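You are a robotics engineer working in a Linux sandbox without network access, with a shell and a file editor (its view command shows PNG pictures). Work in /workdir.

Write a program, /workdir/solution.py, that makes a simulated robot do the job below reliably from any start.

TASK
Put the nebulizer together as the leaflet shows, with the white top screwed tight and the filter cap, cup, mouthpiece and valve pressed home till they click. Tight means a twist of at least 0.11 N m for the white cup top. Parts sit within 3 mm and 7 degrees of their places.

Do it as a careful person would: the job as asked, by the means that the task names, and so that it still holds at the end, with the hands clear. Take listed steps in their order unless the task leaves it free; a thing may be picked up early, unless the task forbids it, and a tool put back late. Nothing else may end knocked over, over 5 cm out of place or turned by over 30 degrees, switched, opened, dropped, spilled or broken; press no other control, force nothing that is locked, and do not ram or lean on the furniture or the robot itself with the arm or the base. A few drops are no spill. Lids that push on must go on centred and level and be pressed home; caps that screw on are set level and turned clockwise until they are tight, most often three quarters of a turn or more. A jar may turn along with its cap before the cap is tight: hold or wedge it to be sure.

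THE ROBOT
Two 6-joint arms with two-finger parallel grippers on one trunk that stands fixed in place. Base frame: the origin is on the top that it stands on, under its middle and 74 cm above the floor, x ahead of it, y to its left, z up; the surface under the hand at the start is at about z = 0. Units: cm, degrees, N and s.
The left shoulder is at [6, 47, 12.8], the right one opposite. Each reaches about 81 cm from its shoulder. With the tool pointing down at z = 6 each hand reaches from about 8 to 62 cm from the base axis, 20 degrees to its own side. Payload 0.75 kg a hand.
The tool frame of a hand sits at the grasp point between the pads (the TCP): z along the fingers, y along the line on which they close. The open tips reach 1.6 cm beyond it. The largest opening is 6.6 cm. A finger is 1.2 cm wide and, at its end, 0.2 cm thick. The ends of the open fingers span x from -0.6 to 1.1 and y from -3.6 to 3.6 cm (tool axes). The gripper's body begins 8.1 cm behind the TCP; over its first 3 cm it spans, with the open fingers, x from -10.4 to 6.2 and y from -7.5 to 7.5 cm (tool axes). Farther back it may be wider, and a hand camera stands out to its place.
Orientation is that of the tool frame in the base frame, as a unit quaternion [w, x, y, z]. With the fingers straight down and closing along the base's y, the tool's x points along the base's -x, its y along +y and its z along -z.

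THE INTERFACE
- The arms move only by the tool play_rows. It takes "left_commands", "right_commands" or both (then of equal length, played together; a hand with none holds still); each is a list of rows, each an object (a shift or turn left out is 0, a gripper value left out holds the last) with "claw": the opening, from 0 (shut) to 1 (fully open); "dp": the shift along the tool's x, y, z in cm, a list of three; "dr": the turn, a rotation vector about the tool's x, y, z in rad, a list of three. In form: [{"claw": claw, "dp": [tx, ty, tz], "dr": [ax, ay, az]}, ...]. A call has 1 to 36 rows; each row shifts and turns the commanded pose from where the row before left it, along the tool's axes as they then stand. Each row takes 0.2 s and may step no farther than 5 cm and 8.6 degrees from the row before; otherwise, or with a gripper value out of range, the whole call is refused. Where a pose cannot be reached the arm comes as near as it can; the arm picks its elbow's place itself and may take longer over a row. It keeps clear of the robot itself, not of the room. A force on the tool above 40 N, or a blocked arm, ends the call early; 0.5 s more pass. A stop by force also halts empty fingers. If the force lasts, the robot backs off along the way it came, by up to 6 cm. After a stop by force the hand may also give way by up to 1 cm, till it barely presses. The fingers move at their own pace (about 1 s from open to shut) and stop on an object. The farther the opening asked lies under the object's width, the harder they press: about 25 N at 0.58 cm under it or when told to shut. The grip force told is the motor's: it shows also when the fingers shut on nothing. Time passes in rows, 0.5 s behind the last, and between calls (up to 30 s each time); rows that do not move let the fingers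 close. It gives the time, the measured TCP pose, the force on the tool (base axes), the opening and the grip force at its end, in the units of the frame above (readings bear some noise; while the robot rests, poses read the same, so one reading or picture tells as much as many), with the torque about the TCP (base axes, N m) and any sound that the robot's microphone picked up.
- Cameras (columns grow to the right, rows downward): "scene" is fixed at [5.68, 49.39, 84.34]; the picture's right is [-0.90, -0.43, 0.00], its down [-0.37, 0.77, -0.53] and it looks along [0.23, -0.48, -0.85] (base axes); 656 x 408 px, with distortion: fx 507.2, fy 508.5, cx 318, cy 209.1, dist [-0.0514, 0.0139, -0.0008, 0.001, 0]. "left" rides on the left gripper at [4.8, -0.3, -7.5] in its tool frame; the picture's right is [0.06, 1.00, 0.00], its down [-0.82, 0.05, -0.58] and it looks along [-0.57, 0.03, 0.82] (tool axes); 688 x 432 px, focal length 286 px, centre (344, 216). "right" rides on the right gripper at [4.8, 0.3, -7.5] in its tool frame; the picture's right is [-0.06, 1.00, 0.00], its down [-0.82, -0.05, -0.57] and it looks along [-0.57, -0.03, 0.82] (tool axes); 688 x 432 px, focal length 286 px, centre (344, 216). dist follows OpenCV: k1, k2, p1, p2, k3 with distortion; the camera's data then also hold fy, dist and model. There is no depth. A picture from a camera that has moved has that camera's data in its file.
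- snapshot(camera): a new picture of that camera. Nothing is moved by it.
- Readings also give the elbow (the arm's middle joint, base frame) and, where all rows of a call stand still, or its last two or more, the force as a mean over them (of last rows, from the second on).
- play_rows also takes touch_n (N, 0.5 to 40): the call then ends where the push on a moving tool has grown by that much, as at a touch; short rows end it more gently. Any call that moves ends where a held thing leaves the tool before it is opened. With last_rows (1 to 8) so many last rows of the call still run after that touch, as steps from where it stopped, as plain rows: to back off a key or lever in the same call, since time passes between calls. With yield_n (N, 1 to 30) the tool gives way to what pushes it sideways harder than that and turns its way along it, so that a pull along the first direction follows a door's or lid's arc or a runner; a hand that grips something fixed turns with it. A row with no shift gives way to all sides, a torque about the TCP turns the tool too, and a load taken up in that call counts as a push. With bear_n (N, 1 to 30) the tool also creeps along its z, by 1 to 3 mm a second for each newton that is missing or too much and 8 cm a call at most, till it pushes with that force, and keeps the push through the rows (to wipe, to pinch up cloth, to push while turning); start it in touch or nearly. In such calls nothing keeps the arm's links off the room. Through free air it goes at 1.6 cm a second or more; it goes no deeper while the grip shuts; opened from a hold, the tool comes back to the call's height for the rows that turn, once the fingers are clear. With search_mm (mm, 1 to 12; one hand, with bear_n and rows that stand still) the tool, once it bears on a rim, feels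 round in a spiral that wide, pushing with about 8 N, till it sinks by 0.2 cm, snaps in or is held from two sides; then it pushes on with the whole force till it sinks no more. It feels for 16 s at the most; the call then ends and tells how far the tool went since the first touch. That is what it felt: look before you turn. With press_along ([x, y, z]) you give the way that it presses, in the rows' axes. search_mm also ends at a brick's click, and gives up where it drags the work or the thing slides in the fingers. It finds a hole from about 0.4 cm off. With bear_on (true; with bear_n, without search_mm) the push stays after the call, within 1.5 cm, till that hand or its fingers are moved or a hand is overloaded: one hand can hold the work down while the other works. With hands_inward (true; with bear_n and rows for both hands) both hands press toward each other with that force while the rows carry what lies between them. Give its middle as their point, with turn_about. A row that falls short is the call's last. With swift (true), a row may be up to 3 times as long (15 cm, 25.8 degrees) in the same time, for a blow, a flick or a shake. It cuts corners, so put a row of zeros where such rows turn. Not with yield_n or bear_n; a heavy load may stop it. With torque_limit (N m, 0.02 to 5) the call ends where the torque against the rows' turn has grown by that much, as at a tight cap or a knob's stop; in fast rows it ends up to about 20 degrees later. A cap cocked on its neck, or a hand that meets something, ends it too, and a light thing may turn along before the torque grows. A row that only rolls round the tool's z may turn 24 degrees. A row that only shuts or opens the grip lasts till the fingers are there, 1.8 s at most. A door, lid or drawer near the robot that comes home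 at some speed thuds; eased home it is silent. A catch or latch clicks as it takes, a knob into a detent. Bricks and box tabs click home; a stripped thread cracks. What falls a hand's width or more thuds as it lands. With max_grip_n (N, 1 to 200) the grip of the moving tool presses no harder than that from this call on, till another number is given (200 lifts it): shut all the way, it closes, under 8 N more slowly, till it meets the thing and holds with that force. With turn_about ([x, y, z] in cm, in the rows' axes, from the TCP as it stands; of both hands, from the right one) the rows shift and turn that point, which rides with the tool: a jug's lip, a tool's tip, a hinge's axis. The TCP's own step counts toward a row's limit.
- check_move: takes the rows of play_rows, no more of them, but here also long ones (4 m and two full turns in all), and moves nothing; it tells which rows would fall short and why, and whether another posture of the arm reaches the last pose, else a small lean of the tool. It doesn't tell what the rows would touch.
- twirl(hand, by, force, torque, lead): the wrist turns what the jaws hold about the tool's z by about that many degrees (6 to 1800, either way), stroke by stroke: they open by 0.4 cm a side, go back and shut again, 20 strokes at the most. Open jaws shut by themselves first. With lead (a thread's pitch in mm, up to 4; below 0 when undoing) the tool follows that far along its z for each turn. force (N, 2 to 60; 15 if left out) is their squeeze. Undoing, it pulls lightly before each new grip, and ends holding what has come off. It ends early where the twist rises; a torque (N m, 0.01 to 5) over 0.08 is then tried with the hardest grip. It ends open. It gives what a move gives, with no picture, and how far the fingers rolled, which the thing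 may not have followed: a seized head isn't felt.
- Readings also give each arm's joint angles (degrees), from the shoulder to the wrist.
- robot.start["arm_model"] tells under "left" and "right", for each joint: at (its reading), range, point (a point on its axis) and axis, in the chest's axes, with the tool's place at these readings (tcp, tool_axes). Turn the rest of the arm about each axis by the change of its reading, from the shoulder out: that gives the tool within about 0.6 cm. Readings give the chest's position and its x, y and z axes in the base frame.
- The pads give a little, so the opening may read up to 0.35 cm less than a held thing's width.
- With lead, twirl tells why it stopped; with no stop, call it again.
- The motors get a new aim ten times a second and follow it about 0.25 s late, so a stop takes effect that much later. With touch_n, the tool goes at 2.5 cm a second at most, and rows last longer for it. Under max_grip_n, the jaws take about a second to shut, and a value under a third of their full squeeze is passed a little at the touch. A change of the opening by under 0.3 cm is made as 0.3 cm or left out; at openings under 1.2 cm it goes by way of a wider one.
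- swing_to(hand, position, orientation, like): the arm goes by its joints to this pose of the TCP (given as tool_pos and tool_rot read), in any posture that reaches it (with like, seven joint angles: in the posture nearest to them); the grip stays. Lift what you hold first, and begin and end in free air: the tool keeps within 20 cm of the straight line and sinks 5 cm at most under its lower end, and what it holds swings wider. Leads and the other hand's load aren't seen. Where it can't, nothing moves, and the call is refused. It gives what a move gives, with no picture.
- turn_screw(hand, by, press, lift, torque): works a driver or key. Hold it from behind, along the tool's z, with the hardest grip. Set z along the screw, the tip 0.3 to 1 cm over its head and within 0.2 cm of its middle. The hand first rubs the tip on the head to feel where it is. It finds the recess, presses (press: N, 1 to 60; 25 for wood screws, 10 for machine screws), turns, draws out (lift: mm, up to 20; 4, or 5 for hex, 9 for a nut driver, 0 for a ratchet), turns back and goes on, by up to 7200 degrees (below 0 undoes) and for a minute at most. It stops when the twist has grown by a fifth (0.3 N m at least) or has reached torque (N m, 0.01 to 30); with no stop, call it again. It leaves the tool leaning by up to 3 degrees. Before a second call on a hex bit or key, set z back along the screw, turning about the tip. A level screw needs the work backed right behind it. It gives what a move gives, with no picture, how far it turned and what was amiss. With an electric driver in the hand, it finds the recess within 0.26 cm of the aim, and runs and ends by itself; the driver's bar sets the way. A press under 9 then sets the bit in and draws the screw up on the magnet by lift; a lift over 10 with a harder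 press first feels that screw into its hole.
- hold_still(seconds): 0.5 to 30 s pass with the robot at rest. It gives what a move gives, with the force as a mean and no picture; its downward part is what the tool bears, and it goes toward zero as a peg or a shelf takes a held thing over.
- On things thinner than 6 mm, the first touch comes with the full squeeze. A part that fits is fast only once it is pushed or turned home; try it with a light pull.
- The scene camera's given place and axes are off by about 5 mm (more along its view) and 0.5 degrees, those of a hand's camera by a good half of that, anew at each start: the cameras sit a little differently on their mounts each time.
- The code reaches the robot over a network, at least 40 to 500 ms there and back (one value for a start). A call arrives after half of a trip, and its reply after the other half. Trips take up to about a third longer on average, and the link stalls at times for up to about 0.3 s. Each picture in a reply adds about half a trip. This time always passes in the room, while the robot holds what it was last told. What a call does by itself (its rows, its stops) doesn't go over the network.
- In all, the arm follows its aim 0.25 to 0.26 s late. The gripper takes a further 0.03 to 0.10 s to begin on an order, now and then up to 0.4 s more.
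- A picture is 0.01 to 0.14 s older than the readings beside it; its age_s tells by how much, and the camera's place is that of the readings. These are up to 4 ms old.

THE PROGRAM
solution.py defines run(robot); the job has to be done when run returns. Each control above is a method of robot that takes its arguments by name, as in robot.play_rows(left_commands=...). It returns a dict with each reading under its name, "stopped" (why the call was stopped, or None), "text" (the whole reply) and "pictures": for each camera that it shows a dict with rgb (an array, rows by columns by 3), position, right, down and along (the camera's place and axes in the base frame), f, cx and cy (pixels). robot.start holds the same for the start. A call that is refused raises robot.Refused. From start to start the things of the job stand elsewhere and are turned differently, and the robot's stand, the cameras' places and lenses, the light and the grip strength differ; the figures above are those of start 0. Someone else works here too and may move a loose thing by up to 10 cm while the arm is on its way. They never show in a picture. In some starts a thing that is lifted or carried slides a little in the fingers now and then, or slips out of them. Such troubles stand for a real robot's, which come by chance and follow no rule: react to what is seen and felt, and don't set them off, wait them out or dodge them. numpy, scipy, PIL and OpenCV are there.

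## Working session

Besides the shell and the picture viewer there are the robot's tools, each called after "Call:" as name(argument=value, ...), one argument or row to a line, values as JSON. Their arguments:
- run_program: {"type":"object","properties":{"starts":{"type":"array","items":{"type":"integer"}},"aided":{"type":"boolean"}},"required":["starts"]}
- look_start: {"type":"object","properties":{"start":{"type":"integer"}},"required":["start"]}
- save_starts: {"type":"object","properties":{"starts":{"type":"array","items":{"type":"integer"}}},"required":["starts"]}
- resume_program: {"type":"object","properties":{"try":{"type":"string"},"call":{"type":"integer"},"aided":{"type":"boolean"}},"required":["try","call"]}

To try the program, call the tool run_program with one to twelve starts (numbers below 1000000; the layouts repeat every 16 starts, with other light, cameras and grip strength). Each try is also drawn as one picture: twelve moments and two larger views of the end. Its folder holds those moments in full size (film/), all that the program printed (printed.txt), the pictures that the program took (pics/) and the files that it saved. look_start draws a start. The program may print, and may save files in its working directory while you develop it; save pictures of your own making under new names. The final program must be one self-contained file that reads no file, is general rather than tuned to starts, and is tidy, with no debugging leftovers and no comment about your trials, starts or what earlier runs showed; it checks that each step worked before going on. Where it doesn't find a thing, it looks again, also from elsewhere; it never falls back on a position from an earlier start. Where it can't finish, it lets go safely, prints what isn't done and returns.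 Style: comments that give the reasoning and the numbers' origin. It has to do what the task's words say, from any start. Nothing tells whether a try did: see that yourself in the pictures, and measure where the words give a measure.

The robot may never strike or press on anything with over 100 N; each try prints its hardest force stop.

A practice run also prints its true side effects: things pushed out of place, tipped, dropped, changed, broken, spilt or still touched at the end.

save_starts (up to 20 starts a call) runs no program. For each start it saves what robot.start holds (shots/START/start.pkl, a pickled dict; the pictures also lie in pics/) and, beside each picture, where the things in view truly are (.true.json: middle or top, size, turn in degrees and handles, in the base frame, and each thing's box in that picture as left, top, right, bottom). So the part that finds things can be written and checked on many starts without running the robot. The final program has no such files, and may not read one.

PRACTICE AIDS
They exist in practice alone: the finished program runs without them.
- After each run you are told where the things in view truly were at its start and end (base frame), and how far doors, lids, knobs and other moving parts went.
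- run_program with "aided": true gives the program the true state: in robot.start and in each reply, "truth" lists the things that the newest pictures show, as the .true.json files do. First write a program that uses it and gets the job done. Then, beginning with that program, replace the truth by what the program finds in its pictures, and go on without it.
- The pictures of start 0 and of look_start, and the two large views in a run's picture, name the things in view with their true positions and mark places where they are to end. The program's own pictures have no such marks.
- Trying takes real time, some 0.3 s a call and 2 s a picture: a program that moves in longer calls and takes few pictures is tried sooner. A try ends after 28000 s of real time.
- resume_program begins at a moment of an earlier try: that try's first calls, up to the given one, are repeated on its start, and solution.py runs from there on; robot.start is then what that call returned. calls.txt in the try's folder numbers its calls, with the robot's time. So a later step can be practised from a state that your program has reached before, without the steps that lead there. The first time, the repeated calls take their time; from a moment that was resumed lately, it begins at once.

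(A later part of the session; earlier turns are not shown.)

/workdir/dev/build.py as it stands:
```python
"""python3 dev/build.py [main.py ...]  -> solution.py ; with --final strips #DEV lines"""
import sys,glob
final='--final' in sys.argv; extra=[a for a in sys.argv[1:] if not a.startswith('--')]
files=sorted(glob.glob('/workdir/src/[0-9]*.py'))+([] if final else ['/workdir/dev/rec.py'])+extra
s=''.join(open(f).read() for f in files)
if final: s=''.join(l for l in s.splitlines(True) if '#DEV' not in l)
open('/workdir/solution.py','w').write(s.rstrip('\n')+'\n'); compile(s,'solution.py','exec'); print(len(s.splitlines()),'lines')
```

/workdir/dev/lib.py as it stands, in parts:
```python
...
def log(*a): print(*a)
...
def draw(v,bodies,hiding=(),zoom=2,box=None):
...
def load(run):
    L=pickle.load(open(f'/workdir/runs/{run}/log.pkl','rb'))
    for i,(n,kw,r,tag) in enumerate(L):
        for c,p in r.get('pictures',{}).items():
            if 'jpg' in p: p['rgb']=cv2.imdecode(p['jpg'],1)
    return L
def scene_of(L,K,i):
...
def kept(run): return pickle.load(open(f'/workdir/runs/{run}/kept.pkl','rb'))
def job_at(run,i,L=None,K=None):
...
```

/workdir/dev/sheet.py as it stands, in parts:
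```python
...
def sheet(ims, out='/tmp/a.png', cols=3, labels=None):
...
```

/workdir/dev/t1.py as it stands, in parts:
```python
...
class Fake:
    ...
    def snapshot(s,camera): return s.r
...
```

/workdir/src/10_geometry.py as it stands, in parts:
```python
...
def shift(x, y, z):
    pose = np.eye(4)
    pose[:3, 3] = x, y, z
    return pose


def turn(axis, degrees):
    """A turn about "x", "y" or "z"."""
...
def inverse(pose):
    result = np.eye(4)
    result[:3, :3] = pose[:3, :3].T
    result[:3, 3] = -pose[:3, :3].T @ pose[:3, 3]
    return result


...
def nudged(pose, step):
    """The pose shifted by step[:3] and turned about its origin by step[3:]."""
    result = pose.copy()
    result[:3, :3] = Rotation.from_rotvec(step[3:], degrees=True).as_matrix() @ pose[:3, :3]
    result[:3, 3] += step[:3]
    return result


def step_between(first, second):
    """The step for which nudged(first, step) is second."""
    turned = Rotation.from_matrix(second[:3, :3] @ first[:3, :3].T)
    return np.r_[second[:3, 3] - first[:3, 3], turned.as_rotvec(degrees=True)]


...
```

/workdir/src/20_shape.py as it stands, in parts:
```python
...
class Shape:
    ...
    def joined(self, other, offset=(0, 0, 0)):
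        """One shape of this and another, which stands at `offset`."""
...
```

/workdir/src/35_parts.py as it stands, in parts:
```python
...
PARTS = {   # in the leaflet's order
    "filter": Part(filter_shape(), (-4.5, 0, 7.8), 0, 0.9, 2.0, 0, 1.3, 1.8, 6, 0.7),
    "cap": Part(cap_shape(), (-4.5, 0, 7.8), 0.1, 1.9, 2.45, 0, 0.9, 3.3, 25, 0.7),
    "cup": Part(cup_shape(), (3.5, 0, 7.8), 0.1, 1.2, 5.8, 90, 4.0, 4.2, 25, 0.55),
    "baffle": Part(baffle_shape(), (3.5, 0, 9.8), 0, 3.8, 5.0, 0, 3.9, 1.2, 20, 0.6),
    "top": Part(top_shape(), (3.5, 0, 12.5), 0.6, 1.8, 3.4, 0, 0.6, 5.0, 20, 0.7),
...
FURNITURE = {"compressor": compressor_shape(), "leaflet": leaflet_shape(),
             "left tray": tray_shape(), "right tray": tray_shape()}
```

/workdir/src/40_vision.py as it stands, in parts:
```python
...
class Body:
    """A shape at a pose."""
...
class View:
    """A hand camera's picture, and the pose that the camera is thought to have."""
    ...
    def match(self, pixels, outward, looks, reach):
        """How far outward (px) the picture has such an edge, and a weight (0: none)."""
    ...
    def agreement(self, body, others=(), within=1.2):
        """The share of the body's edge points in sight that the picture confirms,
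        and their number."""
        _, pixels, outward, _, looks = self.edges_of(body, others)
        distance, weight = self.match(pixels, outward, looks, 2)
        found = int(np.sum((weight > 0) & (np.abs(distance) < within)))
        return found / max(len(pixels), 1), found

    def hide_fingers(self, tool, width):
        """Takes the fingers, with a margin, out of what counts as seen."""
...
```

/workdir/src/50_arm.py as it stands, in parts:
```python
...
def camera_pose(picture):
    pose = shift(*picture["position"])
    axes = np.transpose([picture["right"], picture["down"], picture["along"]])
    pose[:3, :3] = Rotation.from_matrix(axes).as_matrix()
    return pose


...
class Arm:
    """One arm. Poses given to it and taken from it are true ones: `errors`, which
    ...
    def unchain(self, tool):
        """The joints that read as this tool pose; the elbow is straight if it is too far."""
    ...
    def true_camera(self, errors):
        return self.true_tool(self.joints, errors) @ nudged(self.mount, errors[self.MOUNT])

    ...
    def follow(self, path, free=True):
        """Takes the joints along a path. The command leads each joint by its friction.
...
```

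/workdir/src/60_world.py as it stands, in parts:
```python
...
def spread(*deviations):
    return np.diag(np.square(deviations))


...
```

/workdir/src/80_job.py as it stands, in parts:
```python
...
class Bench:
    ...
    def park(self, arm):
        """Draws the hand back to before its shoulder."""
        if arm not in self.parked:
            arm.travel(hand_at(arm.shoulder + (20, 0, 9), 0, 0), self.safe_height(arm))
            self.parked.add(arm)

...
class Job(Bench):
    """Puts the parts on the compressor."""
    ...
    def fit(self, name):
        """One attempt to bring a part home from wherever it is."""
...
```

```bash
cd /workdir/dev && cat ../runs/013_start9/printed.txt | tail -20; ls ../runs/013_start9 ../runs/013_start9/film; cat > g2.py <<'E'
from lib import *
run='013_start9'; L=load(run); K=kept(run)
for i in range(240,268):
    n,kw,r,_=L[i]
    if n=='snapshot':
        p=list(r['pictures'].values())[0]; print(i,n,{k:v for k,v in p.items() if k in('age_s','position')}, [k for k in r if k not in ('pictures','truth')]); continue
    print(i,n,list(kw)[0],len(list(kw.values())[0]),r['clock'],r['left_tool_pos'],r['left_force'],r['left_torque'],r['left_joint angles'],r['right_tool_pos'],r['stopped'])
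E
python3 g2.py
```

```text
top TROUBLE something has been moved
top TROUBLE something has been moved
top TROUBLE something has been moved
top TROUBLE something has been moved
top TROUBLE something has been moved
top TROUBLE something has been moved
top TROUBLE something has been moved
top TROUBLE something has been moved
Stopped, because something has been moved. Not fitted: top, mouthpiece, valve.
../runs/013_start9:
calls.txt
film
film.png
kept.pkl
log.pkl
log.txt
pics
printed.txt
solution.py

../runs/013_start9/film:
00_0s.png
01_30s.png
02_57s.png
03_97s.png
04_125s.png
05_157s.png
06_197s.png
07_247s.png
08_314s.png
09_463s.png
10_603s.png
11_746s.png
240 snapshot {'position': array([33.89, -1.13, 23.62]), 'age_s': 0.02} ['stopped', 'text', 'taken']
241 play_rows right_commands 33 390.4 [25.3, 47.59, 23.27] [9.2, -1.6, 4.0] [-0.02, -0.29, 0.02] [-0.3, -30.0, 0.0, 117.2, -1.4, 95.1, -4.5] [26.02, -47.84, 23.37] None
242 play_rows left_commands 28 396.8 [39.77, 6.41, 20.08] [-8.0, 10.3, -3.8] [-0.25, -0.13, -0.05] [51.4, 49.4, 0.0, 16.7, -3.3, 117.6, 64.9] [26.02, -47.84, 23.37] None
243 play_rows left_commands 2 398.3 [39.82, 6.37, 20.1] [-7.0, 9.7, -3.6] [-0.27, -0.17, -0.02] [51.4, 49.7, 0.0, 16.0, -3.4, 117.8, 64.9] [26.02, -47.84, 23.37] None
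244 snapshot {'position': array([35.27,  4.29, 27.45]), 'age_s': 0.032} ['stopped', 'text', 'taken']
245 play_rows left_commands 4 400.6 [39.76, 6.39, 20.29] [-6.1, 7.4, -1.2] [-0.28, -0.13, -0.03] [51.4, 50.3, 0.0, 14.5, -3.5, 118.7, 64.8] [26.01, -47.84, 23.37] None
246 play_rows left_commands 2 401.7 [39.76, 6.39, 20.29] [-5.6, 6.6, -1.5] [-0.23, -0.15, -0.02] [51.4, 50.3, 0.0, 14.5, -3.5, 118.7, 64.8] [26.01, -47.84, 23.37] None
247 play_rows left_commands 18 406.4 [37.09, 9.89, 24.99] [13.1, -16.6, 8.5] [0.22, 0.14, 0.07] [51.3, 20.9, 0.0, 57.5, -3.1, 93.6, -3.6] [26.01, -47.84, 23.37] None
248 snapshot {'position': array([33.16, 14.11, 31.72]), 'age_s': 0.028} ['stopped', 'text', 'taken']
249 play_rows left_commands 12 425.7 [38.94, 10.07, 24.02] [-12.9, 13.8, -9.5] [-0.07, -0.12, 0.03] [46.7, 24.3, 0.0, 53.9, 4.0, 95.1, -37.8] [26.01, -47.84, 23.37] None
250 snapshot {'position': array([38.05, 15.73, 30.78]), 'age_s': 0.04} ['stopped', 'text', 'taken']
251 play_rows left_commands 18 431.1 [36.26, 7.88, 24.33] [-6.6, 10.8, -9.5] [-0.23, -0.11, -0.08] [56.2, 24.0, 0.0, 54.3, -9.9, 94.8, 30.4] [26.01, -47.84, 23.37] None
252 snapshot {'position': array([30.34,  9.58, 30.73]), 'age_s': 0.027} ['stopped', 'text', 'taken']
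253 play_rows left_commands 12 435.9 [39.67, 6.27, 19.93] [1.3, -1.7, 1.5] [0.17, 0.06, 0.01] [51.3, 47.5, 0.0, 20.5, -2.6, 115.2, 65.1] [26.01, -47.84, 23.37] None
254 play_rows left_commands 2 437.0 [39.67, 6.27, 19.93] [-1.2, 1.2, 0.5] [0.13, 0.02, 0.01] [51.3, 47.5, 0.0, 20.5, -2.6, 115.2, 65.1] [26.01, -47.84, 23.37] None
255 snapshot {'position': array([35.16,  4.26, 27.32]), 'age_s': 0.024} ['stopped', 'text', 'taken']
256 play_rows left_commands 4 439.3 [39.66, 6.05, 20.44] [-3.0, 3.7, 0.0] [-0.29, -0.16, -0.04] [51.5, 50.8, 0.0, 13.0, -2.8, 118.8, 64.7] [26.01, -47.84, 23.37] None
257 play_rows left_commands 2 440.4 [39.66, 6.05, 20.44] [-3.6, 3.4, 0.1] [-0.25, -0.15, 0.0] [51.5, 50.8, 0.0, 13.0, -2.8, 118.8, 64.7] [26.01, -47.84, 23.37] None
258 play_rows left_commands 18 445.1 [37.03, 9.86, 24.98] [13.0, -17.1, 8.3] [0.28, 0.13, 0.08] [51.2, 20.6, 0.0, 58.0, -2.5, 93.2, -3.9] [26.0, -47.84, 23.37] None
259 snapshot {'position': array([33.14, 14.18, 31.71]), 'age_s': 0.039} ['stopped', 'text', 'taken']
260 play_rows left_commands 12 463.0 [38.94, 9.91, 24.0] [-14.0, 14.1, -10.6] [-0.09, -0.19, 0.1] [46.7, 24.4, 0.0, 53.8, 4.1, 94.9, -37.8] [26.0, -47.84, 23.36] None
261 snapshot {'position': array([38.03, 15.61, 30.76]), 'age_s': 0.033} ['stopped', 'text', 'taken']
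262 play_rows left_commands 18 468.4 [36.28, 7.94, 24.1] [-3.1, 4.9, -6.3] [-0.27, -0.09, -0.1] [56.0, 24.1, 0.0, 54.5, -9.5, 94.9, 30.0] [26.0, -47.84, 23.36] None
263 snapshot {'position': array([30.44,  9.69, 30.57]), 'age_s': 0.026} ['stopped', 'text', 'taken']
264 play_rows left_commands 12 473.2 [39.58, 6.45, 20.59] [-5.4, 7.0, -2.6] [0.07, -0.06, -0.01] [51.2, 46.6, 0.0, 21.0, -2.5, 115.2, 65.4] [26.0, -47.84, 23.36] None
265 play_rows left_commands 2 474.4 [39.58, 6.44, 20.58] [2.3, -2.2, 2.9] [0.27, 0.13, 0.03] [51.2, 46.6, 0.0, 21.0, -2.4, 115.2, 65.4] [26.0, -47.84, 23.36] None
266 snapshot {'position': array([35.07,  4.45, 27.95]), 'age_s': 0.043} ['stopped', 'text', 'taken']
267 play_rows left_commands 4 476.6 [39.65, 6.42, 21.21] [-8.6, 11.6, -4.9] [-0.22, -0.19, 0.02] [51.2, 47.8, 0.0, 17.4, -2.6, 116.9, 65.5] [26.0, -47.84, 23.36] None
```

```bash
cd /workdir/dev && cat > g1.py <<'E'
from lib import *
run='013_start9'; L=load(run); K=kept(run)
job,_=job_at(run,252,L,K)
arm=job.arms[0]
comp=job.things['compressor']
sh=comp.shape.joined(PARTS['top'].shape,np.add(PARTS['top'].seat,(0,0,.55)))
ims=[]
for i in (244,248,250,252,255,259,266):
    v,B=scene_of(L,K,i)
    best=None
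    for start in (B['compressor'].pose,comp.pose):
        b=Body(sh,start)
        for _ in range(4): v.fit(b,spread(.5,.5,.5,3,3,3))
        a=v.agreement(b)[0]
        if best is None or a>best[0]: best=(a,b)
    a,b=best
    pic=L[i][2]['pictures']['left']; arm.joints=arm.unchain(camera_pose(pic)@inverse(arm.mount))
    seen=comp.pose@inverse(b.pose)@v.pose
    pred=arm.true_camera(arm.errors)
    d=step_between(pred,seen)
    Jm=np.transpose([step_between(pred,arm.true_camera(arm.errors+0.01*o)) for o in np.eye(len(arm.errors))[:6]])/0.01
    print(i,round(a,2),arm.joints.round(0),'d',d,'local',step_between(np.eye(4),inverse(pred)@seen))
    if i==244: print(Jm)
    ims.append(draw(v,[b],zoom=1,box=(184,0,604,260)))
sheet(ims[:2],cols=2)
E
python3 g1.py; grep -c nudged ../runs/01[0-3]*/log.txt
```

```text
244 0.93 [ 51.  50.  15.  -3. 118.  65.] d [-0.72 -1.06 -0.03  0.03 -0.24 -1.38] local [-0.72 -0.87 -0.6  -0.25 -0.85  1.08]
[[-0.77  0.16  0.   -0.17 -0.14  0.04]
 [-0.51 -0.2  -0.   -0.09  0.17 -0.08]
 [ 0.   -0.92 -0.45  0.07  0.02 -0.  ]
 [ 0.    0.78  0.78 -0.57  0.77 -0.  ]
 [ 0.    0.63  0.63  0.7   0.63 -0.01]
 [-1.    0.    0.   -0.43  0.01  1.  ]]
248 0.86 [51. 21. 57. -3. 94. -4.] d [-0.    0.04 -0.03 -0.12 -0.15 -0.08] local [ 0.03 -0.05 -0.01 -0.19 -0.04  0.08]
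250 0.9 [ 47.  24.  54.   4.  95. -38.] d [-0.03  0.08 -0.05 -0.19 -0.06 -0.02] local [-0.01 -0.1  -0.02 -0.2  -0.01  0.03]
252 0.88 [ 56.  24.  54. -10.  95.  30.] d [-0.04  0.05 -0.05 -0.05 -0.18 -0.01] local [ 0.04 -0.07 -0.01 -0.18 -0.    0.01]
255 0.88 [ 51.  48.  20.  -3. 115.  65.] d [-0.65 -0.79 -0.05  0.04 -0.26 -1.14] local [-0.5  -0.76 -0.48 -0.27 -0.7   0.9 ]
259 0.88 [51. 21. 58. -3. 93. -4.] d [-0.    0.05 -0.04 -0.17 -0.15 -0.09] local [ 0.03 -0.06 -0.01 -0.22 -0.07  0.06]
266 0.91 [ 51.  47.  20.  -3. 116.  65.] d [-0.63 -0.74 -0.05 -0.01 -0.27 -1.03] local [-0.45 -0.73 -0.45 -0.24 -0.68  0.79]
../runs/010_start0/log.txt:0
../runs/010_start1/log.txt:0
../runs/010_start11/log.txt:0
../runs/010_start6/log.txt:0
../runs/011_start0/log.txt:16
../runs/011_start1/log.txt:3
../runs/011_start11/log.txt:5
../runs/011_start2/log.txt:9
../runs/011_start7/log.txt:19
../runs/012_start10/log.txt:0
../runs/012_start12/log.txt:4
../runs/012_start14/log.txt:7
../runs/012_start15/log.txt:1
../runs/012_start3/log.txt:1
../runs/012_start4/log.txt:2
../runs/012_start8/log.txt:13
../runs/012_start9/log.txt:17
../runs/013_start0/log.txt:7
../runs/013_start1/log.txt:2
../runs/013_start2/log.txt:3
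../runs/013_start9/log.txt:58
```

```bash
cd /workdir/dev && cat > g3.py <<'E'
from lib import *
import re
for d in sorted(glob.glob('../runs/01[1-3]*')):
    run=os.path.basename(d); ev={}
    for l in open(d+'/log.txt'):
        m=re.match(r'\[(\d+)\]\s+nudged\? (.*) (\S+) (\S+)$',l.strip())
        if m and float(m[4])>0.73: ev.setdefault(int(m[1]),[]).append(f'{m[2]} {m[3]}>{m[4]}')
    if not ev or run=='013_start9': continue
    L=pickle.load(open(d+'/log.pkl','rb'))
    for i,e in ev.items():
        s=L[i][1]['camera']; j=max(k for k in range(i) if s+'_joint angles' in L[k][2])
        print(run,i,s,np.round(L[j][2][s+'_joint angles']),e)
E
python3 g3.py; cat ../runs/013_start9/calls.txt | sed -n 240,246p
```

```text
011_start1 490 left [54. 14.  0. 75.  2. 90.  0.] ['compressor 0.0>0.79']
012_start14 178 right [ 64.  -0.   0. 134. -41.  39.  96.] ['right tray 0.28>1.0', 'valve 0.06>0.92']
012_start14 184 right [ 48.  -4.   0. 112.   2.  72.  -2.] ['right tray 0.0>1.0']
012_start14 191 right [ 64.   2.   0. 130. -40.  40.  95.] ['right tray 0.44>0.98', 'valve 0.1>0.92']
012_start3 113 right [57. 14.  0. 76. -1. 89. -0.] ['top 0.35>0.94']
013_start0 58 left [62. 20.  0. 87.  1. 74.  8.] ['compressor 0.32>0.92']
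013_start0 70 left [ 62.  18.   0.  82.   2.  80. -62.] ['filter 0.52>0.82']
013_start2 17 right [ 40.  35.   0.  45.   2.  91. -26.] ['leaflet 0.0>1.0']
240 381.6 s snapshot
241 390.4 s play_rows
242 396.8 s play_rows
243 398.3 s play_rows
244 398.5 s snapshot
245 400.6 s play_rows
246 401.7 s play_rows
```

View /workdir/runs/013_start9/film.png

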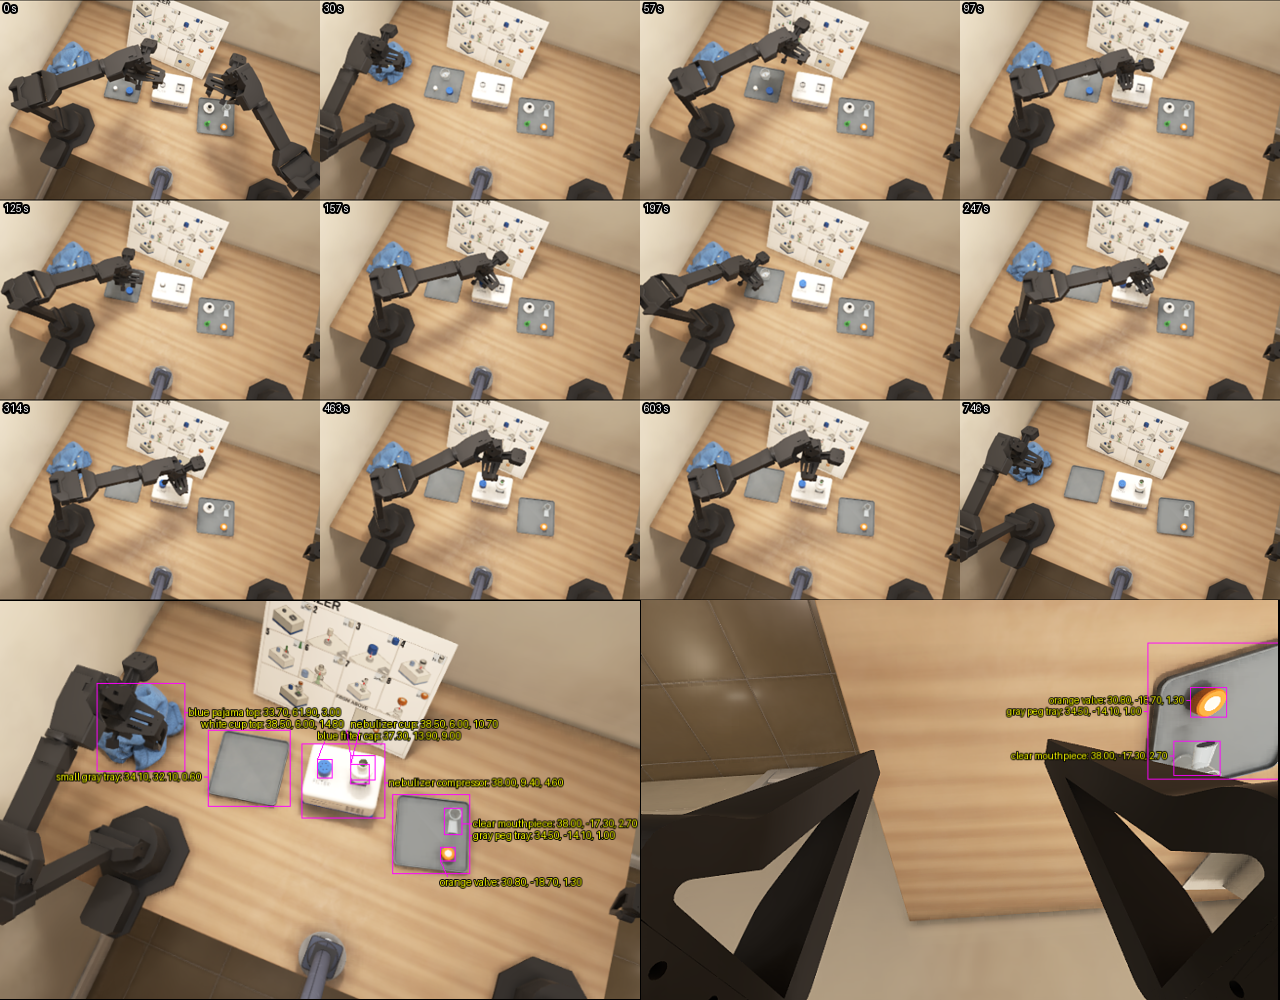

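```bash
cd /workdir && cat > dev/e5.py <<'E'

def main(robot):
    job = Job(robot)
    arm = job.arms[0]
    job.park(job.arms[1])
    def to(j):
        j = np.array(j, float)
        n = int(np.abs(j - arm.joints).max() / 5) + 1
        arm.follow(np.linspace(arm.joints, j, n + 1)[1:])
        robot.snapshot(camera='left'); log('at', arm.joints)
    A = np.array([51, 21, 57, -3, 94, -4.]); B = np.array([51, 48, 16, -3, 118, 65.])
    to(A)
    for r in (30, 50, 65, 80, 100, 65, -4, -65): to([*A[:5], r])
    for s in (0.5, 0.75, 0.9, 1.0): to([*(A + s * (B - A))[:5], -4])
    for r in (30, 50, 65, 80, 100, 65, 30, -4, -50): to([*B[:5], r])
    to(A)
E
python3 dev/build.py dev/e5.py
```

```text
1912 lines
```

Call:
run_program(
  starts=[9],
  aided=true,
)

```text
start 9: the program ran to its end; ended at 64 s after 47 calls; force stops 0; side effects: none; picture: runs/014_start9/film.png
truly, at the start (base frame, cm): nebulizer compressor middle [38.3, 9.2, 4.6], turned -80.0 degrees; air filter middle [30.1, 34.9, 1.4], turned -80.0 degrees; green baffle middle [29.6, -11.2, 2.9], turned -76.0 degrees; blue filter cap middle [31.3, 28.0, 1.6], turned -80.0 degrees; nebulizer cup middle [37.6, 32.7, 3.3], turned -80.0 degrees; white cup top middle [37.0, -9.6, 2.1], turned -76.0 degrees; clear mouthpiece middle [38.0, -17.3, 2.7], turned -76.0 degrees; orange valve middle [30.8, -18.6, 1.3], turned -76.0 degrees; gray peg tray middle [34.5, -14.1, 1.0], turned -76.0 degrees; small gray tray middle [34.1, 32.1, 0.6], turned -80.0 degrees; nebulizer leaflet middle [61.1, 17.7, 13.3], turned -95.0 degrees
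truly, at the end (base frame, cm): nebulizer compressor middle [38.3, 9.2, 4.6], turned -80.0 degrees; air filter middle [30.1, 34.9, 1.4], turned -80.0 degrees; green baffle middle [29.6, -11.2, 2.9], turned -76.0 degrees; blue filter cap middle [31.3, 28.0, 1.6], turned -80.0 degrees; nebulizer cup middle [37.6, 32.7, 3.3], turned -80.0 degrees; white cup top middle [37.0, -9.6, 2.1], turned -76.0 degrees; clear mouthpiece middle [38.0, -17.3, 2.7], turned -76.0 degrees; orange valve middle [30.8, -18.6, 1.3], turned -76.0 degrees; nebulizer leaflet middle [61.1, 17.7, 13.3], turned -95.0 degrees; small gray tray middle [34.1, 32.1, 0.6], turned -80.0 degrees; gray peg tray middle [34.5, -14.1, 1.0], turned -76.0 degrees
```

```bash
cd /workdir/dev && cat > g4.py <<'E'
from lib import *
run='013_start9'; L=load(run); K=kept(run)
job,_=job_at(run,60,L,K)
arm=job.arms[0]; arm.errors=K[203]['errors'].copy()
comp=Body(FURNITURE['compressor'],job.things['compressor'].pose)
L=load('014_start9')
for i,(n,kw,r,_) in enumerate(L):
    if n!='snapshot': continue
    pic=r['pictures']['left']; arm.joints=arm.unchain(camera_pose(pic)@inverse(arm.mount))
    pred=arm.true_camera(arm.errors); v=View(pic,pred); v.hide_fingers(arm.tool,6.6)
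    best=None
    for dx,dy in ((0,0),(.7,1),(-.7,-1)):
        b=Body(comp.shape,shift(dx,dy,0)@comp.pose)
        for _ in range(3): v.fit(b,spread(.5,.5,.5,2,2,2))
        a=v.agreement(b)[0]
        if best is None or a>best[0]: best=(a,b)
    a,b=best
    seen=comp.pose@inverse(b.pose)@v.pose
    print(i,round(a,2),arm.joints.round(0),'d',step_between(pred,seen), L[i-1][2]['left_torque'])
E
python3 g4.py
```

```text
3 0.78 [51. 22. 56. -3. 94. -4.] d [ 2.13  0.51  0.41 -1.03  4.52 -0.28] [0.19, 0.24, 0.02]
5 0.76 [51. 22. 57. -3. 94. 30.] d [ 1.8   0.16  0.38 -0.46  3.71  0.24] [-0.03, 0.09, -0.04]
7 0.77 [51. 21. 57. -3. 94. 50.] d [ 1.74  0.15  0.29 -0.42  3.4   0.22] [-0.27, -0.13, -0.03]
9 0.77 [51. 21. 57. -3. 94. 65.] d [ 1.82  0.13  0.29 -0.4   3.49  0.29] [0.24, 0.16, 0.0]
11 0.78 [51. 21. 57. -3. 95. 80.] d [ 2.19  0.05  0.38 -0.32  4.35  0.61] [-0.21, -0.23, -0.05]
13 0.77 [ 51.  21.  57.  -3.  94. 100.] d [ 2.14  0.24  0.33 -0.78  4.21  0.57] [-0.21, -0.19, -0.01]
15 0.79 [51. 21. 57. -3. 94. 65.] d [ 1.8   0.17  0.31 -0.5   3.5   0.27] [-0.27, -0.1, -0.02]
17 0.74 [51. 21. 57. -3. 93. -4.] d [ 1.86  0.48  0.39 -0.99  3.89 -0.33] [-0.01, -0.1, 0.01]
19 0.8 [ 51.  21.  56.  -3.  95. -65.] d [ 1.97  0.19 -0.02 -0.41  4.03 -0.23] [-0.06, -0.19, 0.02]
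21 0.78 [ 51.  34.  36.  -3. 106.  -4.] d [ 2.73  0.68  0.2  -1.5   5.99 -0.25] [-0.19, -0.24, 0.02]
23 0.77 [ 51.  41.  26.  -3. 112.  -4.] d [ 1.65  0.15  0.09 -1.35  4.32 -0.86] [-0.23, -0.17, 0.01]
25 0.91 [ 51.  46.  19.  -3. 116.  -4.] d [-0.33 -0.91 -0.06 -0.17  0.32 -1.36] [-0.24, -0.14, -0.02]
27 0.91 [ 51.  50.  11.  -3. 121.  -4.] d [-0.29 -1.06  0.01 -0.09  0.33 -1.21] [-0.24, -0.15, -0.02]
29 0.89 [ 51.  51.  11.  -3. 120.  30.] d [ 0.14 -0.78  0.22 -0.03  0.28 -0.35] [0.21, 0.15, -0.02]
31 0.91 [ 51.  49.  11.  -3. 120.  50.] d [ 0.46 -0.57  0.34  0.02  0.22  0.17] [-0.24, -0.16, -0.07]
33 0.9 [ 51.  49.  18.  -3. 117.  65.] d [-0.55 -0.9  -0.02 -0.13  0.   -1.23] [0.18, 0.23, -0.04]
35 0.93 [ 51.  49.  15.  -3. 118.  80.] d [-0.57 -1.01 -0.02 -0.1   0.11 -1.29] [-0.01, 0.12, -0.05]
37 0.9 [ 51.  50.  11.  -3. 121. 100.] d [ 0.35 -0.54  0.24 -0.18  0.37  0.01] [0.07, -0.02, 0.03]
39 0.92 [ 51.  50.  11.  -3. 120.  65.] d [ 0.4  -0.48  0.34 -0.16  0.16  0.18] [0.17, 0.22, 0.01]
41 0.73 [ 51.  49.  15.  -3. 119.  30.] d [ 1.05 -1.09  0.14  0.11  3.63 -0.82] [-0.14, -0.24, 0.01]
43 0.93 [ 51.  51.  11.  -3. 120.  -4.] d [ 0.49 -0.45  0.26 -0.15  0.42  0.13] [-0.18, -0.21, 0.04]
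45 0.81 [ 51.  48.  16.  -3. 118. -50.] d [ 1.34 -0.89 -0.15 -0.86  4.03 -1.88] [0.24, 0.18, 0.02]
47 0.78 [51. 22. 57. -3. 94. -4.] d [ 1.97  0.42  0.45 -0.84  4.24 -0.23] [0.22, 0.15, -0.02]
```

```bash
cd /workdir/dev && sed -i 's/spread(.5,.5,.5,2,2,2)/spread(.5,.5,.2,.2,.2,1)/; s/L\[i-1\]\[2\]\[.left_torque.\]/L[i-1][2]["left_joint angles"]/' g4.py && sed -i 's/for dx,dy in ((0,0),(.7,1),(-.7,-1))/for dx,dy in ((0,0),(.7,1),(-.4,.4),(-.7,-1))/' g4.py && python3 g4.py
```

```text
3 0.92 [51. 22. 56. -3. 94. -4.] d [ 0.05  0.01 -0.04 -0.09  0.03  0.04] [51.1, 21.6, 0.0, 56.4, -3.3, 94.3, -4.0]
5 0.68 [51. 22. 57. -3. 94. 30.] d [ 0.32  0.02 -0.03 -0.15  0.01  0.36] [51.0, 21.7, 0.0, 57.1, -2.8, 93.8, 30.0]
7 0.89 [51. 21. 57. -3. 94. 50.] d [ 0.04 -0.02 -0.01 -0.05  0.02  0.05] [51.0, 21.3, 0.0, 57.1, -3.2, 94.2, 50.0]
9 0.89 [51. 21. 57. -3. 94. 65.] d [ 0.07 -0.02 -0.01 -0.06  0.05  0.07] [51.0, 21.0, 0.0, 57.0, -2.7, 93.8, 64.9]
11 0.93 [51. 21. 57. -3. 95. 80.] d [ 0.06 -0.03 -0.02 -0.05  0.06  0.09] [51.0, 21.0, 0.0, 56.8, -3.1, 94.5, 79.8]
13 0.93 [ 51.  21.  57.  -3.  94. 100.] d [ 0.09 -0.05 -0.01 -0.08  0.09  0.07] [51.0, 21.0, 0.0, 57.1, -2.7, 93.8, 99.7]
15 0.91 [51. 21. 57. -3. 94. 65.] d [ 0.06 -0.03 -0.01 -0.05  0.05  0.02] [51.0, 21.0, 0.0, 56.9, -3.2, 94.4, 65.0]
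17 0.92 [51. 21. 57. -3. 93. -4.] d [ 0.08 -0.    0.01 -0.06  0.06  0.  ] [51.0, 20.9, 0.0, 57.5, -2.8, 93.3, -3.8]
19 0.89 [ 51.  21.  56.  -3.  95. -65.] d [ 0.05  0.03 -0.02 -0.1   0.02  0.01] [51.0, 21.0, 0.0, 56.5, -3.3, 94.5, -64.9]
21 0.89 [ 51.  34.  36.  -3. 106.  -4.] d [ 0.    0.03 -0.09 -0.13  0.06  0.15] [51.2, 34.1, 0.0, 36.5, -2.9, 106.1, -4.2]
23 0.87 [ 51.  41.  26.  -3. 112.  -4.] d [-0.21 -0.39 -0.08 -0.11  0.12 -0.52] [50.6, 41.1, 0.0, 26.1, -2.8, 112.0, -3.9]
25 0.92 [ 51.  46.  19.  -3. 116.  -4.] d [-0.42 -0.95 -0.07 -0.06  0.12 -1.28] [51.0, 45.7, 0.0, 19.1, -3.0, 116.1, -4.3]
27 0.91 [ 51.  50.  11.  -3. 121.  -4.] d [-0.36 -1.08  0.01 -0.04  0.14 -1.18] [51.0, 48.3, 0.0, 15.3, -3.0, 118.5, -3.9]
29 0.89 [ 51.  51.  11.  -3. 120.  30.] d [ 0.09 -0.78  0.21 -0.01  0.15 -0.34] [50.8, 49.9, 0.0, 12.5, -2.9, 119.7, 30.0]
31 0.92 [ 51.  49.  11.  -3. 120.  50.] d [ 0.43 -0.57  0.33  0.02  0.12  0.16] [51.4, 48.3, 0.0, 13.1, -3.0, 119.7, 49.9]
33 0.9 [ 51.  49.  18.  -3. 117.  65.] d [-0.55 -0.91 -0.03 -0.09 -0.01 -1.21] [50.8, 48.1, 0.0, 18.8, -2.9, 116.3, 64.9]
35 0.92 [ 51.  49.  15.  -3. 118.  80.] d [-0.58 -1.03 -0.03 -0.05  0.06 -1.28] [51.1, 47.8, 0.0, 17.0, -3.0, 117.4, 80.2]
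37 0.91 [ 51.  50.  11.  -3. 121. 100.] d [ 0.25 -0.61  0.18  0.02  0.11  0.11] [51.0, 49.1, 0.0, 13.0, -2.8, 119.8, 99.7]
39 0.92 [ 51.  50.  11.  -3. 120.  65.] d [ 0.38 -0.51  0.33 -0.08  0.1   0.19] [51.1, 49.1, 0.0, 12.1, -3.3, 119.8, 64.9]
41 0.88 [ 51.  49.  15.  -3. 119.  30.] d [-0.54 -1.06 -0.03  0.02  0.06 -1.33] [50.8, 47.7, 0.0, 17.0, -2.9, 117.6, 30.0]
43 0.92 [ 51.  51.  11.  -3. 120.  -4.] d [ 0.4  -0.47  0.25 -0.1   0.19  0.18] [51.3, 49.6, 0.0, 13.1, -3.1, 119.6, -4.1]
45 0.87 [ 51.  48.  16.  -3. 118. -50.] d [-0.38 -1.18 -0.02 -0.09  0.01 -1.43] [50.8, 48.0, 0.0, 15.6, -2.7, 118.0, -50.1]
47 0.91 [51. 22. 57. -3. 94. -4.] d [ 0.05  0.   -0.01 -0.07  0.01  0.  ] [51.1, 21.8, 0.0, 56.8, -3.2, 94.4, -4.0]
```

```bash
cd /workdir/dev && cat >> g4.py <<'E'
    true_comp=shift(38.3,9.2,0)@turn('z',-80)
    tool=true_comp@inverse(b.pose)@v.pose@inverse(nudged(arm.mount,arm.errors[Arm.MOUNT]))
    rd=camera_pose(pic)@inverse(arm.mount); e=step_between(rd,tool); R=turn('z',51)[:3,:3]
    print('      TCP err radial,tang,z',R@e[:3],R@e[3:])
E
python3 g4.py | paste - - | awk '{$2="";print}' | sed 's/ d \[[^]]*\]//; s/\[[^]]*\]//' 
```

```text
3   [51.1, 21.6, 0.0, 56.4, -3.3, 94.3, -4.0] TCP err radial,tang,z [ 0.13 -0.91 0.13] [-3.33 -3.18 4.15]
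5   [51.0, 21.7, 0.0, 57.1, -2.8, 93.8, 30.0] TCP err radial,tang,z [ 0.28 -0.67 0.14] [-3.34 -3.24 4.53]
7   [51.0, 21.3, 0.0, 57.1, -3.2, 94.2, 50.0] TCP err radial,tang,z [ 0.14 -0.94 0.14] [-3.29 -3.17 4.19]
9   [51.0, 21.0, 0.0, 57.0, -2.7, 93.8, 64.9] TCP err radial,tang,z [ 0.16 -0.92 0.16] [-3.36 -3.13 4.21]
11   [51.0, 21.0, 0.0, 56.8, -3.1, 94.5, 79.8] TCP err radial,tang,z [ 0.15 -0.94 0.14] [-3.32 -3.14 4.2 ]
13   [51.0, 21.0, 0.0, 57.1, -2.7, 93.8, 99.7] TCP err radial,tang,z [ 0.19 -0.94 0.15] [-3.39 -3.11 4.22]
15   [51.0, 21.0, 0.0, 56.9, -3.2, 94.4, 65.0] TCP err radial,tang,z [ 0.16 -0.94 0.15] [-3.32 -3.15 4.14]
17   [51.0, 20.9, 0.0, 57.5, -2.8, 93.3, -3.8] TCP err radial,tang,z [ 0.15 -0.91 0.19] [-3.39 -3.12 4.15]
19   [51.0, 21.0, 0.0, 56.5, -3.3, 94.5, -64.9] TCP err radial,tang,z [ 0.12 -0.91 0.16] [-3.35 -3.2 4.1 ]
21   [51.2, 34.1, 0.0, 36.5, -2.9, 106.1, -4.2] TCP err radial,tang,z [ 0.08 -0.84 -0.01] [-3. -3.16 3.97]
23   [50.6, 41.1, 0.0, 26.1, -2.8, 112.0, -3.9] TCP err radial,tang,z [ 0.27 -1.28 -0.05] [-2.8 -3.1 3.17]
25   [51.0, 45.7, 0.0, 19.1, -3.0, 116.1, -4.3] TCP err radial,tang,z [ 0.58 -1.82 -0.08] [-2.65 -3.03 2.3 ]
27   [51.0, 48.3, 0.0, 15.3, -3.0, 118.5, -3.9] TCP err radial,tang,z [ 0.7 -1.81 -0.03] [-2.5 -2.99 2.27]
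29   [50.8, 49.9, 0.0, 12.5, -2.9, 119.7, 30.0] TCP err radial,tang,z [ 0.72 -1.19 0.15] [-2.47 -2.99 3.12]
31   [51.4, 48.3, 0.0, 13.1, -3.0, 119.7, 49.9] TCP err radial,tang,z [ 0.72 -0.77 0.29] [-2.48 -2.98 3.55]
33   [50.8, 48.1, 0.0, 18.8, -2.9, 116.3, 64.9] TCP err radial,tang,z [ 0.57 -1.79 -0.08] [-2.45 -3.14 2.43]
35   [51.1, 47.8, 0.0, 17.0, -3.0, 117.4, 80.2] TCP err radial,tang,z [ 0.64 -1.86 -0.07] [-2.5 -3.06 2.26]
37   [51.0, 49.1, 0.0, 13.0, -2.8, 119.8, 99.7] TCP err radial,tang,z [ 0.68 -0.94 0.15] [-2.42 -2.99 3.55]
39   [51.1, 49.1, 0.0, 12.1, -3.3, 119.8, 64.9] TCP err radial,tang,z [ 0.68 -0.77 0.29] [-2.5 -3.11 3.59]
41   [50.8, 47.7, 0.0, 17.0, -2.9, 117.6, 30.0] TCP err radial,tang,z [ 0.65 -1.92 -0.06] [-2.43 -3.01 2.2 ]
43   [51.3, 49.6, 0.0, 13.1, -3.1, 119.6, -4.1] TCP err radial,tang,z [ 0.66 -0.73 0.19] [-2.55 -3.03 3.64]
45   [50.8, 48.0, 0.0, 15.6, -2.7, 118.0, -50.1] TCP err radial,tang,z [ 0.7 -1.9 -0.02] [-2.52 -3.1 2.13]
47   [51.1, 21.8, 0.0, 56.8, -3.2, 94.4, -4.0] TCP err radial,tang,z [ 0.13 -0.92 0.14] [-3.27 -3.17 4.16]
```

```bash
cd /workdir && for r in runs/011_start{0,1,2,7,11} runs/013_start{0,1,2,9}; do echo $r; grep -B2 "   off " $r/log.txt | grep -E "look|   off" | awk '/look/{l=$0} /off/{ if (l!=p) print l, "|", $3,$4,$5,$6,$7,$8,$9; p=l}' | sed 's/  */ /g' | head -14; done | cut -c1-170
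```

```text
runs/011_start0
[53] look left compr=0.91 right=0.94 filte=0.59 top=0.98 mouth=0.80 | filter [ 0.04 0.05 -0.11] 0.4 -19.9
[89] look left compr=0.97 right=0.93 cap=0.99 top=0.96 mouth=0.76 | cap [ 0.04 -0.05 0.01] 0.3 -10.1
[107] look left compr=0.99 right=0.96 cap=0.96 baffl=1.00 top=0.97 mouth=0.81 valve=0.93 | cap [ 0.02 -0.03 -0.09] 0.2 -10.1
[148] look left compr=0.98 right=1.00 cup=0.73 baffl=0.99 valve=1.00 | cup [-0.01 -0.01 0.08] 0.4 -0.0 
[166] look left compr=0.94 right=1.00 cup=0.67 baffl=0.96 | cup [-0.01 -0.01 -0.03] 0.4 -0.0 
[204] look left compr=0.87 right=0.95 baffl=0.77 top=0.94 valve=1.00 | baffle [-0. 0.08 0.05] 0.3 30.0 
[240] look right compr=0.92 left =1.00 top=0.82 | top [-0. 0.02 0.55] 0.2 71.2 
[358] look left compr=0.95 right=1.00 top=0.84 mouth=0.91 valve=1.00 | top [ 0.01 -0.02 -0.09] 0.1 71.2
[397] look right compr=0.71 left =0.99 mouth=0.57 | mouthpiece [ 0.04 -0.08 0.39] 0.2 0.3
[448] look left compr=0.89 left =1.00 right=0.99 mouth=0.58 | mouthpiece [ 19.38 2.09 -13.82] 0.0 100.6
runs/011_start1
[54] look left compr=0.83 right=0.99 filte=0.75 baffl=1.00 top=0.97 mouth=0.89 valve=0.98 | filter [ 0.1 -0.01 0.09] 0.7 -130.1
[90] look left compr=0.98 right=0.98 cap=0.99 baffl=0.99 top=0.95 mouth=0.88 valve=1.00 | cap [-0.03 -0.03 0.08] 0.2 -160.1 
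[108] look left compr=0.98 right=0.98 cap=0.96 baffl=0.99 top=0.94 mouth=0.86 valve=1.00 | cap [-0.02 -0.01 -0.07] 0.2 -160.2 
[149] look left compr=0.95 left =1.00 right=0.92 cup=0.59 | cup [-0.02 0.02 0.12] 0.3 -90.2 
[168] look left compr=0.96 right=0.96 cup=0.53 baffl=1.00 top=0.98 mouth=0.87 valve=0.98 | cup [-0.02 0.02 -0.02] 0.3 -90.3 
[207] look left compr=0.90 right=0.99 baffl=0.94 top=0.97 mouth=0.91 valve=0.94 | baffle [-0.11 -0.19 0.09] 3.5 -19.0 
[244] look right compr=0.97 left =0.94 top=0.92 | top [ 0.03 -0.03 0.54] 0.1 -0.1
[370] look left compr=0.96 right=0.98 top=0.95 mouth=0.86 valve=1.00 | top [-0.03 -0.01 -0.1 ] 0.1 -0.1
[404] look right left =0.97 mouth=0.95 | mouthpiece [ 0.08 -0. 1.23] 3.2 -89.0
[445] look left compr=0.89 left =1.00 right=0.94 mouth=0.82 | mouthpiece [0.01 0.01 0.45] 1.0 -0.7 
[470] look left compr=0.92 right=0.99 mouth=0.64 valve=1.00 | mouthpiece [-0.02 -0.01 -0.5 ] 1.4 -2.3
[511] look left compr=0.84 left =1.00 right=0.96 mouth=0.90 | mouthpiece [-0.01 -0.01 0.86] 0.5 -3.2 
runs/011_start2
[91] look left compr=0.95 right=0.96 filte=0.61 baffl=1.00 top=0.69 valve=0.92 | filter [0.04 0.05 0.08] 0.3 -160.0 
[129] look right compr=0.94 right=1.00 cap=0.81 cup=0.82 | cap [-0.02 -0.06 0.06] 0.1 180.0 
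[147] look right compr=0.97 left =0.96 cap=0.94 cup=0.90 | cap [ 0.02 -0.06 -0.13] 0.3 180.0
[189] look left compr=0.94 right=0.91 cup=0.74 top=0.99 mouth=0.60 | cup [ 0.01 -0.01 0.17] 0.3 -89.9
[240] look right compr=0.93 left =1.00 right=1.00 cup=0.58 top=0.88 | cup [-0.04 0.02 0.02] 0.2 -89.8 
[279] look right compr=0.80 left =0.99 baffl=0.94 | baffle [-0.01 0.08 0.06] 0.4 -120.0 
[315] look right compr=0.87 left =0.94 top=0.87 | top [ 0. -0.07 0.54] 0.2 -131.1
[448] look right compr=0.89 left =1.00 top=0.91 | top [ 0.03 -0.02 -0.1 ] 0.1
[485] look right compr=0.72 left =0.99 mouth=0.70 | mouthpiece [-0.05 0.06 0.42] 0.5 1.4 
[510] look right compr=0.67 left =0.97 mouth=0.68 | mouthpiece [-0.07 0.05 0.06] 0.4 1.3 
[545] look right compr=0.55 left =0.99 valve=0.99 | valve [-0.02 0.04 0.41] 1.0 -50.1 
[569] look right compr=0.59 left =0.97 valve=0.99 | valve [-0.03 0.03 0.02] 0.5 -50.2 
runs/011_start7
[53] look left compr=0.92 right=0.97 filte=0.63 | filter [-0. 0.05 -0.03] 0.3 159.7 
[88] look left compr=0.98 right=0.90 cap=0.97 top=0.96 mouth=0.79 | cap [-0.03 -0. 0.04] 0.3 129.5 
[106] look left compr=0.98 right=0.91 cap=0.93 top=0.95 mouth=0.79 | cap [-0.02 0.01 -0.11] 0.2 129.5 
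[146] look left compr=0.92 left =0.97 right=0.99 cup=0.59 baffl=0.98 valve=0.99 | cup [0. 0.03 0.16] 0.3 180.0 
[164] look left compr=0.96 left =0.95 right=0.97 cup=0.57 baffl=0.98 valve=0.97 | cup [ 0.02 -0. 0.03] 0.4 180.0
[203] look right compr=0.86 left =0.98 right=1.00 baffl=0.79 top=0.96 mouth=0.81 | baffle [0.07 0.01 0.01] 0.2 -170.0 
[239] look right compr=0.89 left =1.00 right=0.98 top=0.89 mouth=0.85 | top [-0.05 -0.01 0.49] 0.1 -170.6 
[362] look left compr=0.92 left =0.96 right=0.96 top=0.68 mouth=0.87 valve=1.00 | top [-0.03 0.02 -0.07] 0.3 -170.5 
[389] look right compr=0.97 left =0.96 right=0.99 mouth=0.55 valve=0.99 | mouthpiece [-13.78 29.67 -13.77] 0.0 124.4 
[399] look right right=0.99 mouth=0.56 valve=1.00 | mouthpiece [-13.74 29.67 -13.79] 0.0 120.4 
[409] look right right=0.99 mouth=0.60 valve=1.00 | mouthpiece [-13.77 29.68 -13.8 ] 0.0 120.3
[419] look right right=0.99 mouth=0.61 valve=1.00 | mouthpiece [-13.77 29.68 -13.83] 0.0 120.6 
[429] look right right=0.98 mouth=0.61 valve=1.00 | mouthpiece [-13.79 29.69 -13.85] 0.0 120.5 
[439] look right right=0.99 mouth=0.61 valve=1.00 | mouthpiece [-13.75 29.67 -13.78] 0.0 120.7 
runs/011_start11
[53] look left compr=0.88 right=0.98 filte=0.60 baffl=0.99 top=0.97 mouth=0.86 valve=0.96 | filter [ 0.03 -0.04 0.01] 0.6 -40.0
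[89] look left compr=0.99 right=0.98 cap=0.96 baffl=0.99 top=0.99 mouth=0.88 valve=1.00 | cap [0. 0.01 0.08] 0.6 -60.2 
[110] look left compr=1.00 right=0.98 cap=0.93 baffl=0.99 top=0.98 mouth=0.88 valve=0.99 | cap [-0.01 0. -0.03] 0.5 -60.2 
[151] look left compr=0.99 right=1.00 cup=0.74 baffl=0.97 top=0.94 | cup [-0.02 0.01 0.1 ] 0.3 -0.0
[172] look left compr=0.96 right=0.98 cup=0.64 baffl=1.00 top=0.96 mouth=0.88 valve=1.00 | cup [-0.01 -0.01 -0.05] 0.1 -0.0 
[211] look right compr=0.85 left =1.00 baffl=0.95 | baffle [ 0.01 -0.07 0.08] 0.6 49.9
[247] look right compr=0.90 left =0.98 top=0.78 | top [-0. 0.03 0.52] 0.1 -19.8 
[366] look left compr=0.98 right=0.95 top=0.87 mouth=0.88 valve=1.00 | top [ 0.01 -0.02 -0.06] 0.1 -19.8
[404] look right compr=0.83 left =0.97 mouth=0.93 | mouthpiece [-0.01 -0.03 0.5 ] 0.2 0.9
[431] look left compr=0.91 right=0.99 mouth=0.89 | mouthpiece [ 0.01 -0.01 -0.04] 0.3 0.7
[467] look right compr=0.79 left =0.99 valve=0.97 | valve [ 0. -0.03 0.45] 0.3 60.0
[492] look left compr=0.85 right=0.92 valve=1.00 | valve [ 0. -0.01 -0. ] 0.6
runs/013_start0
[60] look left compr=0.87 right=0.90 filte=0.52 top=0.96 mouth=0.81 | filter [ 0.21 0.61 -0.13] 0.1 -22.7
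[65] look left compr=0.93 left =1.00 right=0.90 filte=0.64 cap=1.00 top=0.97 mouth=0.88 | filter [ 0.21 0.6 -0.14] 0.1 -22.6
[79] look left compr=0.94 left =1.00 right=1.00 filte=1.00 cap=1.00 top=0.97 | filter [ 0.06 0.07 -0.02] 0.6 11.8
[126] look left compr=0.97 right=0.93 cap=0.97 top=0.94 mouth=0.80 | cap [-0. -0.01 -0.05] 0.5 -0.0 
[176] look left compr=0.96 right=0.99 cup=0.66 top=0.95 | cup [-0.02 -0. -0.01] 0.4 0.1 
[217] look left compr=0.88 right=0.96 baffl=0.88 top=0.94 valve=1.00 | baffle [-0.42 0.29 0.02] 7.4 40.2 
[222] look left compr=0.94 left =1.00 right=1.00 baffl=0.77 | baffle [-0.42 0.28 0.01] 6.4 40.2 
runs/013_start1
[57] look left compr=0.86 right=0.99 filte=0.61 baffl=1.00 top=0.95 mouth=0.88 valve=0.99 | filter [-0.01 -0.02 -0.06] 0.1 -99.3 
[94] look left compr=0.97 right=0.99 cap=1.00 baffl=0.99 top=0.94 mouth=0.87 valve=0.99 | cap [-0.01 -0. -0.04] 0.4 -150.0 
[149] look left compr=0.97 left =1.00 right=1.00 cup=0.67 baffl=1.00 | cup [-0.04 0.01 0.12] 0.5 -90.1 
[168] look left compr=0.96 right=0.98 cup=0.53 baffl=1.00 top=0.91 mouth=0.91 valve=0.99 | cup [-0.04 0.01 -0.02] 0.3 -90.1 
runs/013_start2
[36] look left left =1.00 filte=1.00 cap=0.97 cup=0.85 | filter [32.13 0.78 -7.4 ] 0.0 -105.0
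[70] look left compr=0.99 right=0.98 filte=0.45 baffl=0.96 top=0.79 valve=0.91 | filter [-0. -0.04 0.05] 0.2 -170.2 
[120] look right compr=0.94 left =0.98 right=1.00 cap=0.84 | cap [ 0.04 -0.11 -0.11] 1.1 179.5
[175] look left compr=0.96 right=1.00 cup=0.71 top=1.00 mouth=0.75 | cup [ 0.02 -0.01 0.02] 0.4 -89.7
[217] look right compr=0.78 left =1.00 baffl=0.89 | baffle [0.01 0.01 0.12] 0.4 -120.5 
[255] look right compr=0.88 left =0.98 top=0.88 | top [ 0.01 -0.03 0.55] 0.2 -60.3
[377] look right compr=0.91 left =1.00 right=1.00 top=0.86 | top [ 0. -0.02 -0.09] 0.2 -60.3
[434] look right compr=0.91 left =1.00 right=1.00 mouth=0.68 valve=0.91 | mouthpiece [ 0. -0.02 0.05] 2.2 -3.9
[482] look right compr=0.76 left =1.00 valve=1.00 | valve [-0.07 0.09 0. ] 0.4 -80.3
runs/013_start9
[64] look left compr=0.94 filte=0.61 | filter [ 0.05 -0.04 -0.13] 0.3 39.9
[109] look left compr=1.00 left =0.98 cap=0.96 top=0.95 | cap [ 0.04 0.04 -0.07] 0.1 40.0
[162] look left compr=0.97 right=1.00 cup=0.77 baffl=0.98 top=0.97 valve=1.00 | cup [-0.02 -0. -0.01] 0.4 89.8 
[203] look left compr=0.84 right=0.97 baffl=0.93 top=0.97 mouth=0.96 valve=1.00 | baffle [-0.02 -0.02 0.05] 0.5 90.2 
[240] look right compr=0.93 left =1.00 top=0.90 | top [-0.05 0.03 0.54] 0.1 130.2 
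[252] look left compr=0.89 left =0.67 right=1.00 top=0.88 mouth=0.92 valve=1.00 | top [0.05 0. 0.52] 0.1 81.4 
[263] look left compr=0.88 left =0.69 right=1.00 top=0.89 mouth=0.91 valve=1.00 | top [0.04 0.02 0.51] 0.2 81.4 
[274] look left compr=0.73 left =0.67 right=0.99 top=0.90 mouth=0.91 valve=1.00 | top [ 0.36 -0.18 0.55] 0.5 80.9
[310] look left compr=0.92 right=1.00 top=0.95 valve=0.94 | top [0.02 0.04 0.53] 0.3 100.2 
[323] look left compr=0.87 left =1.00 right=1.00 top=0.91 mouth=0.90 valve=1.00 | top [0.01 0.03 0.51] 0.2 81.9 
[336] look left compr=0.88 left =1.00 right=0.99 top=0.93 mouth=0.93 valve=1.00 | top [0.02 0.01 0.51] 0.1 81.8 
[349] look left compr=0.90 left =1.00 right=0.99 top=0.89 mouth=0.91 valve=1.00 | top [ 0.05 -0.01 0.51] 0.2 81.9
[362] look left compr=0.89 left =1.00 right=1.00 top=0.92 mouth=0.91 valve=1.00 | top [ 0.06 -0.01 0.49] 0.2 81.9
```

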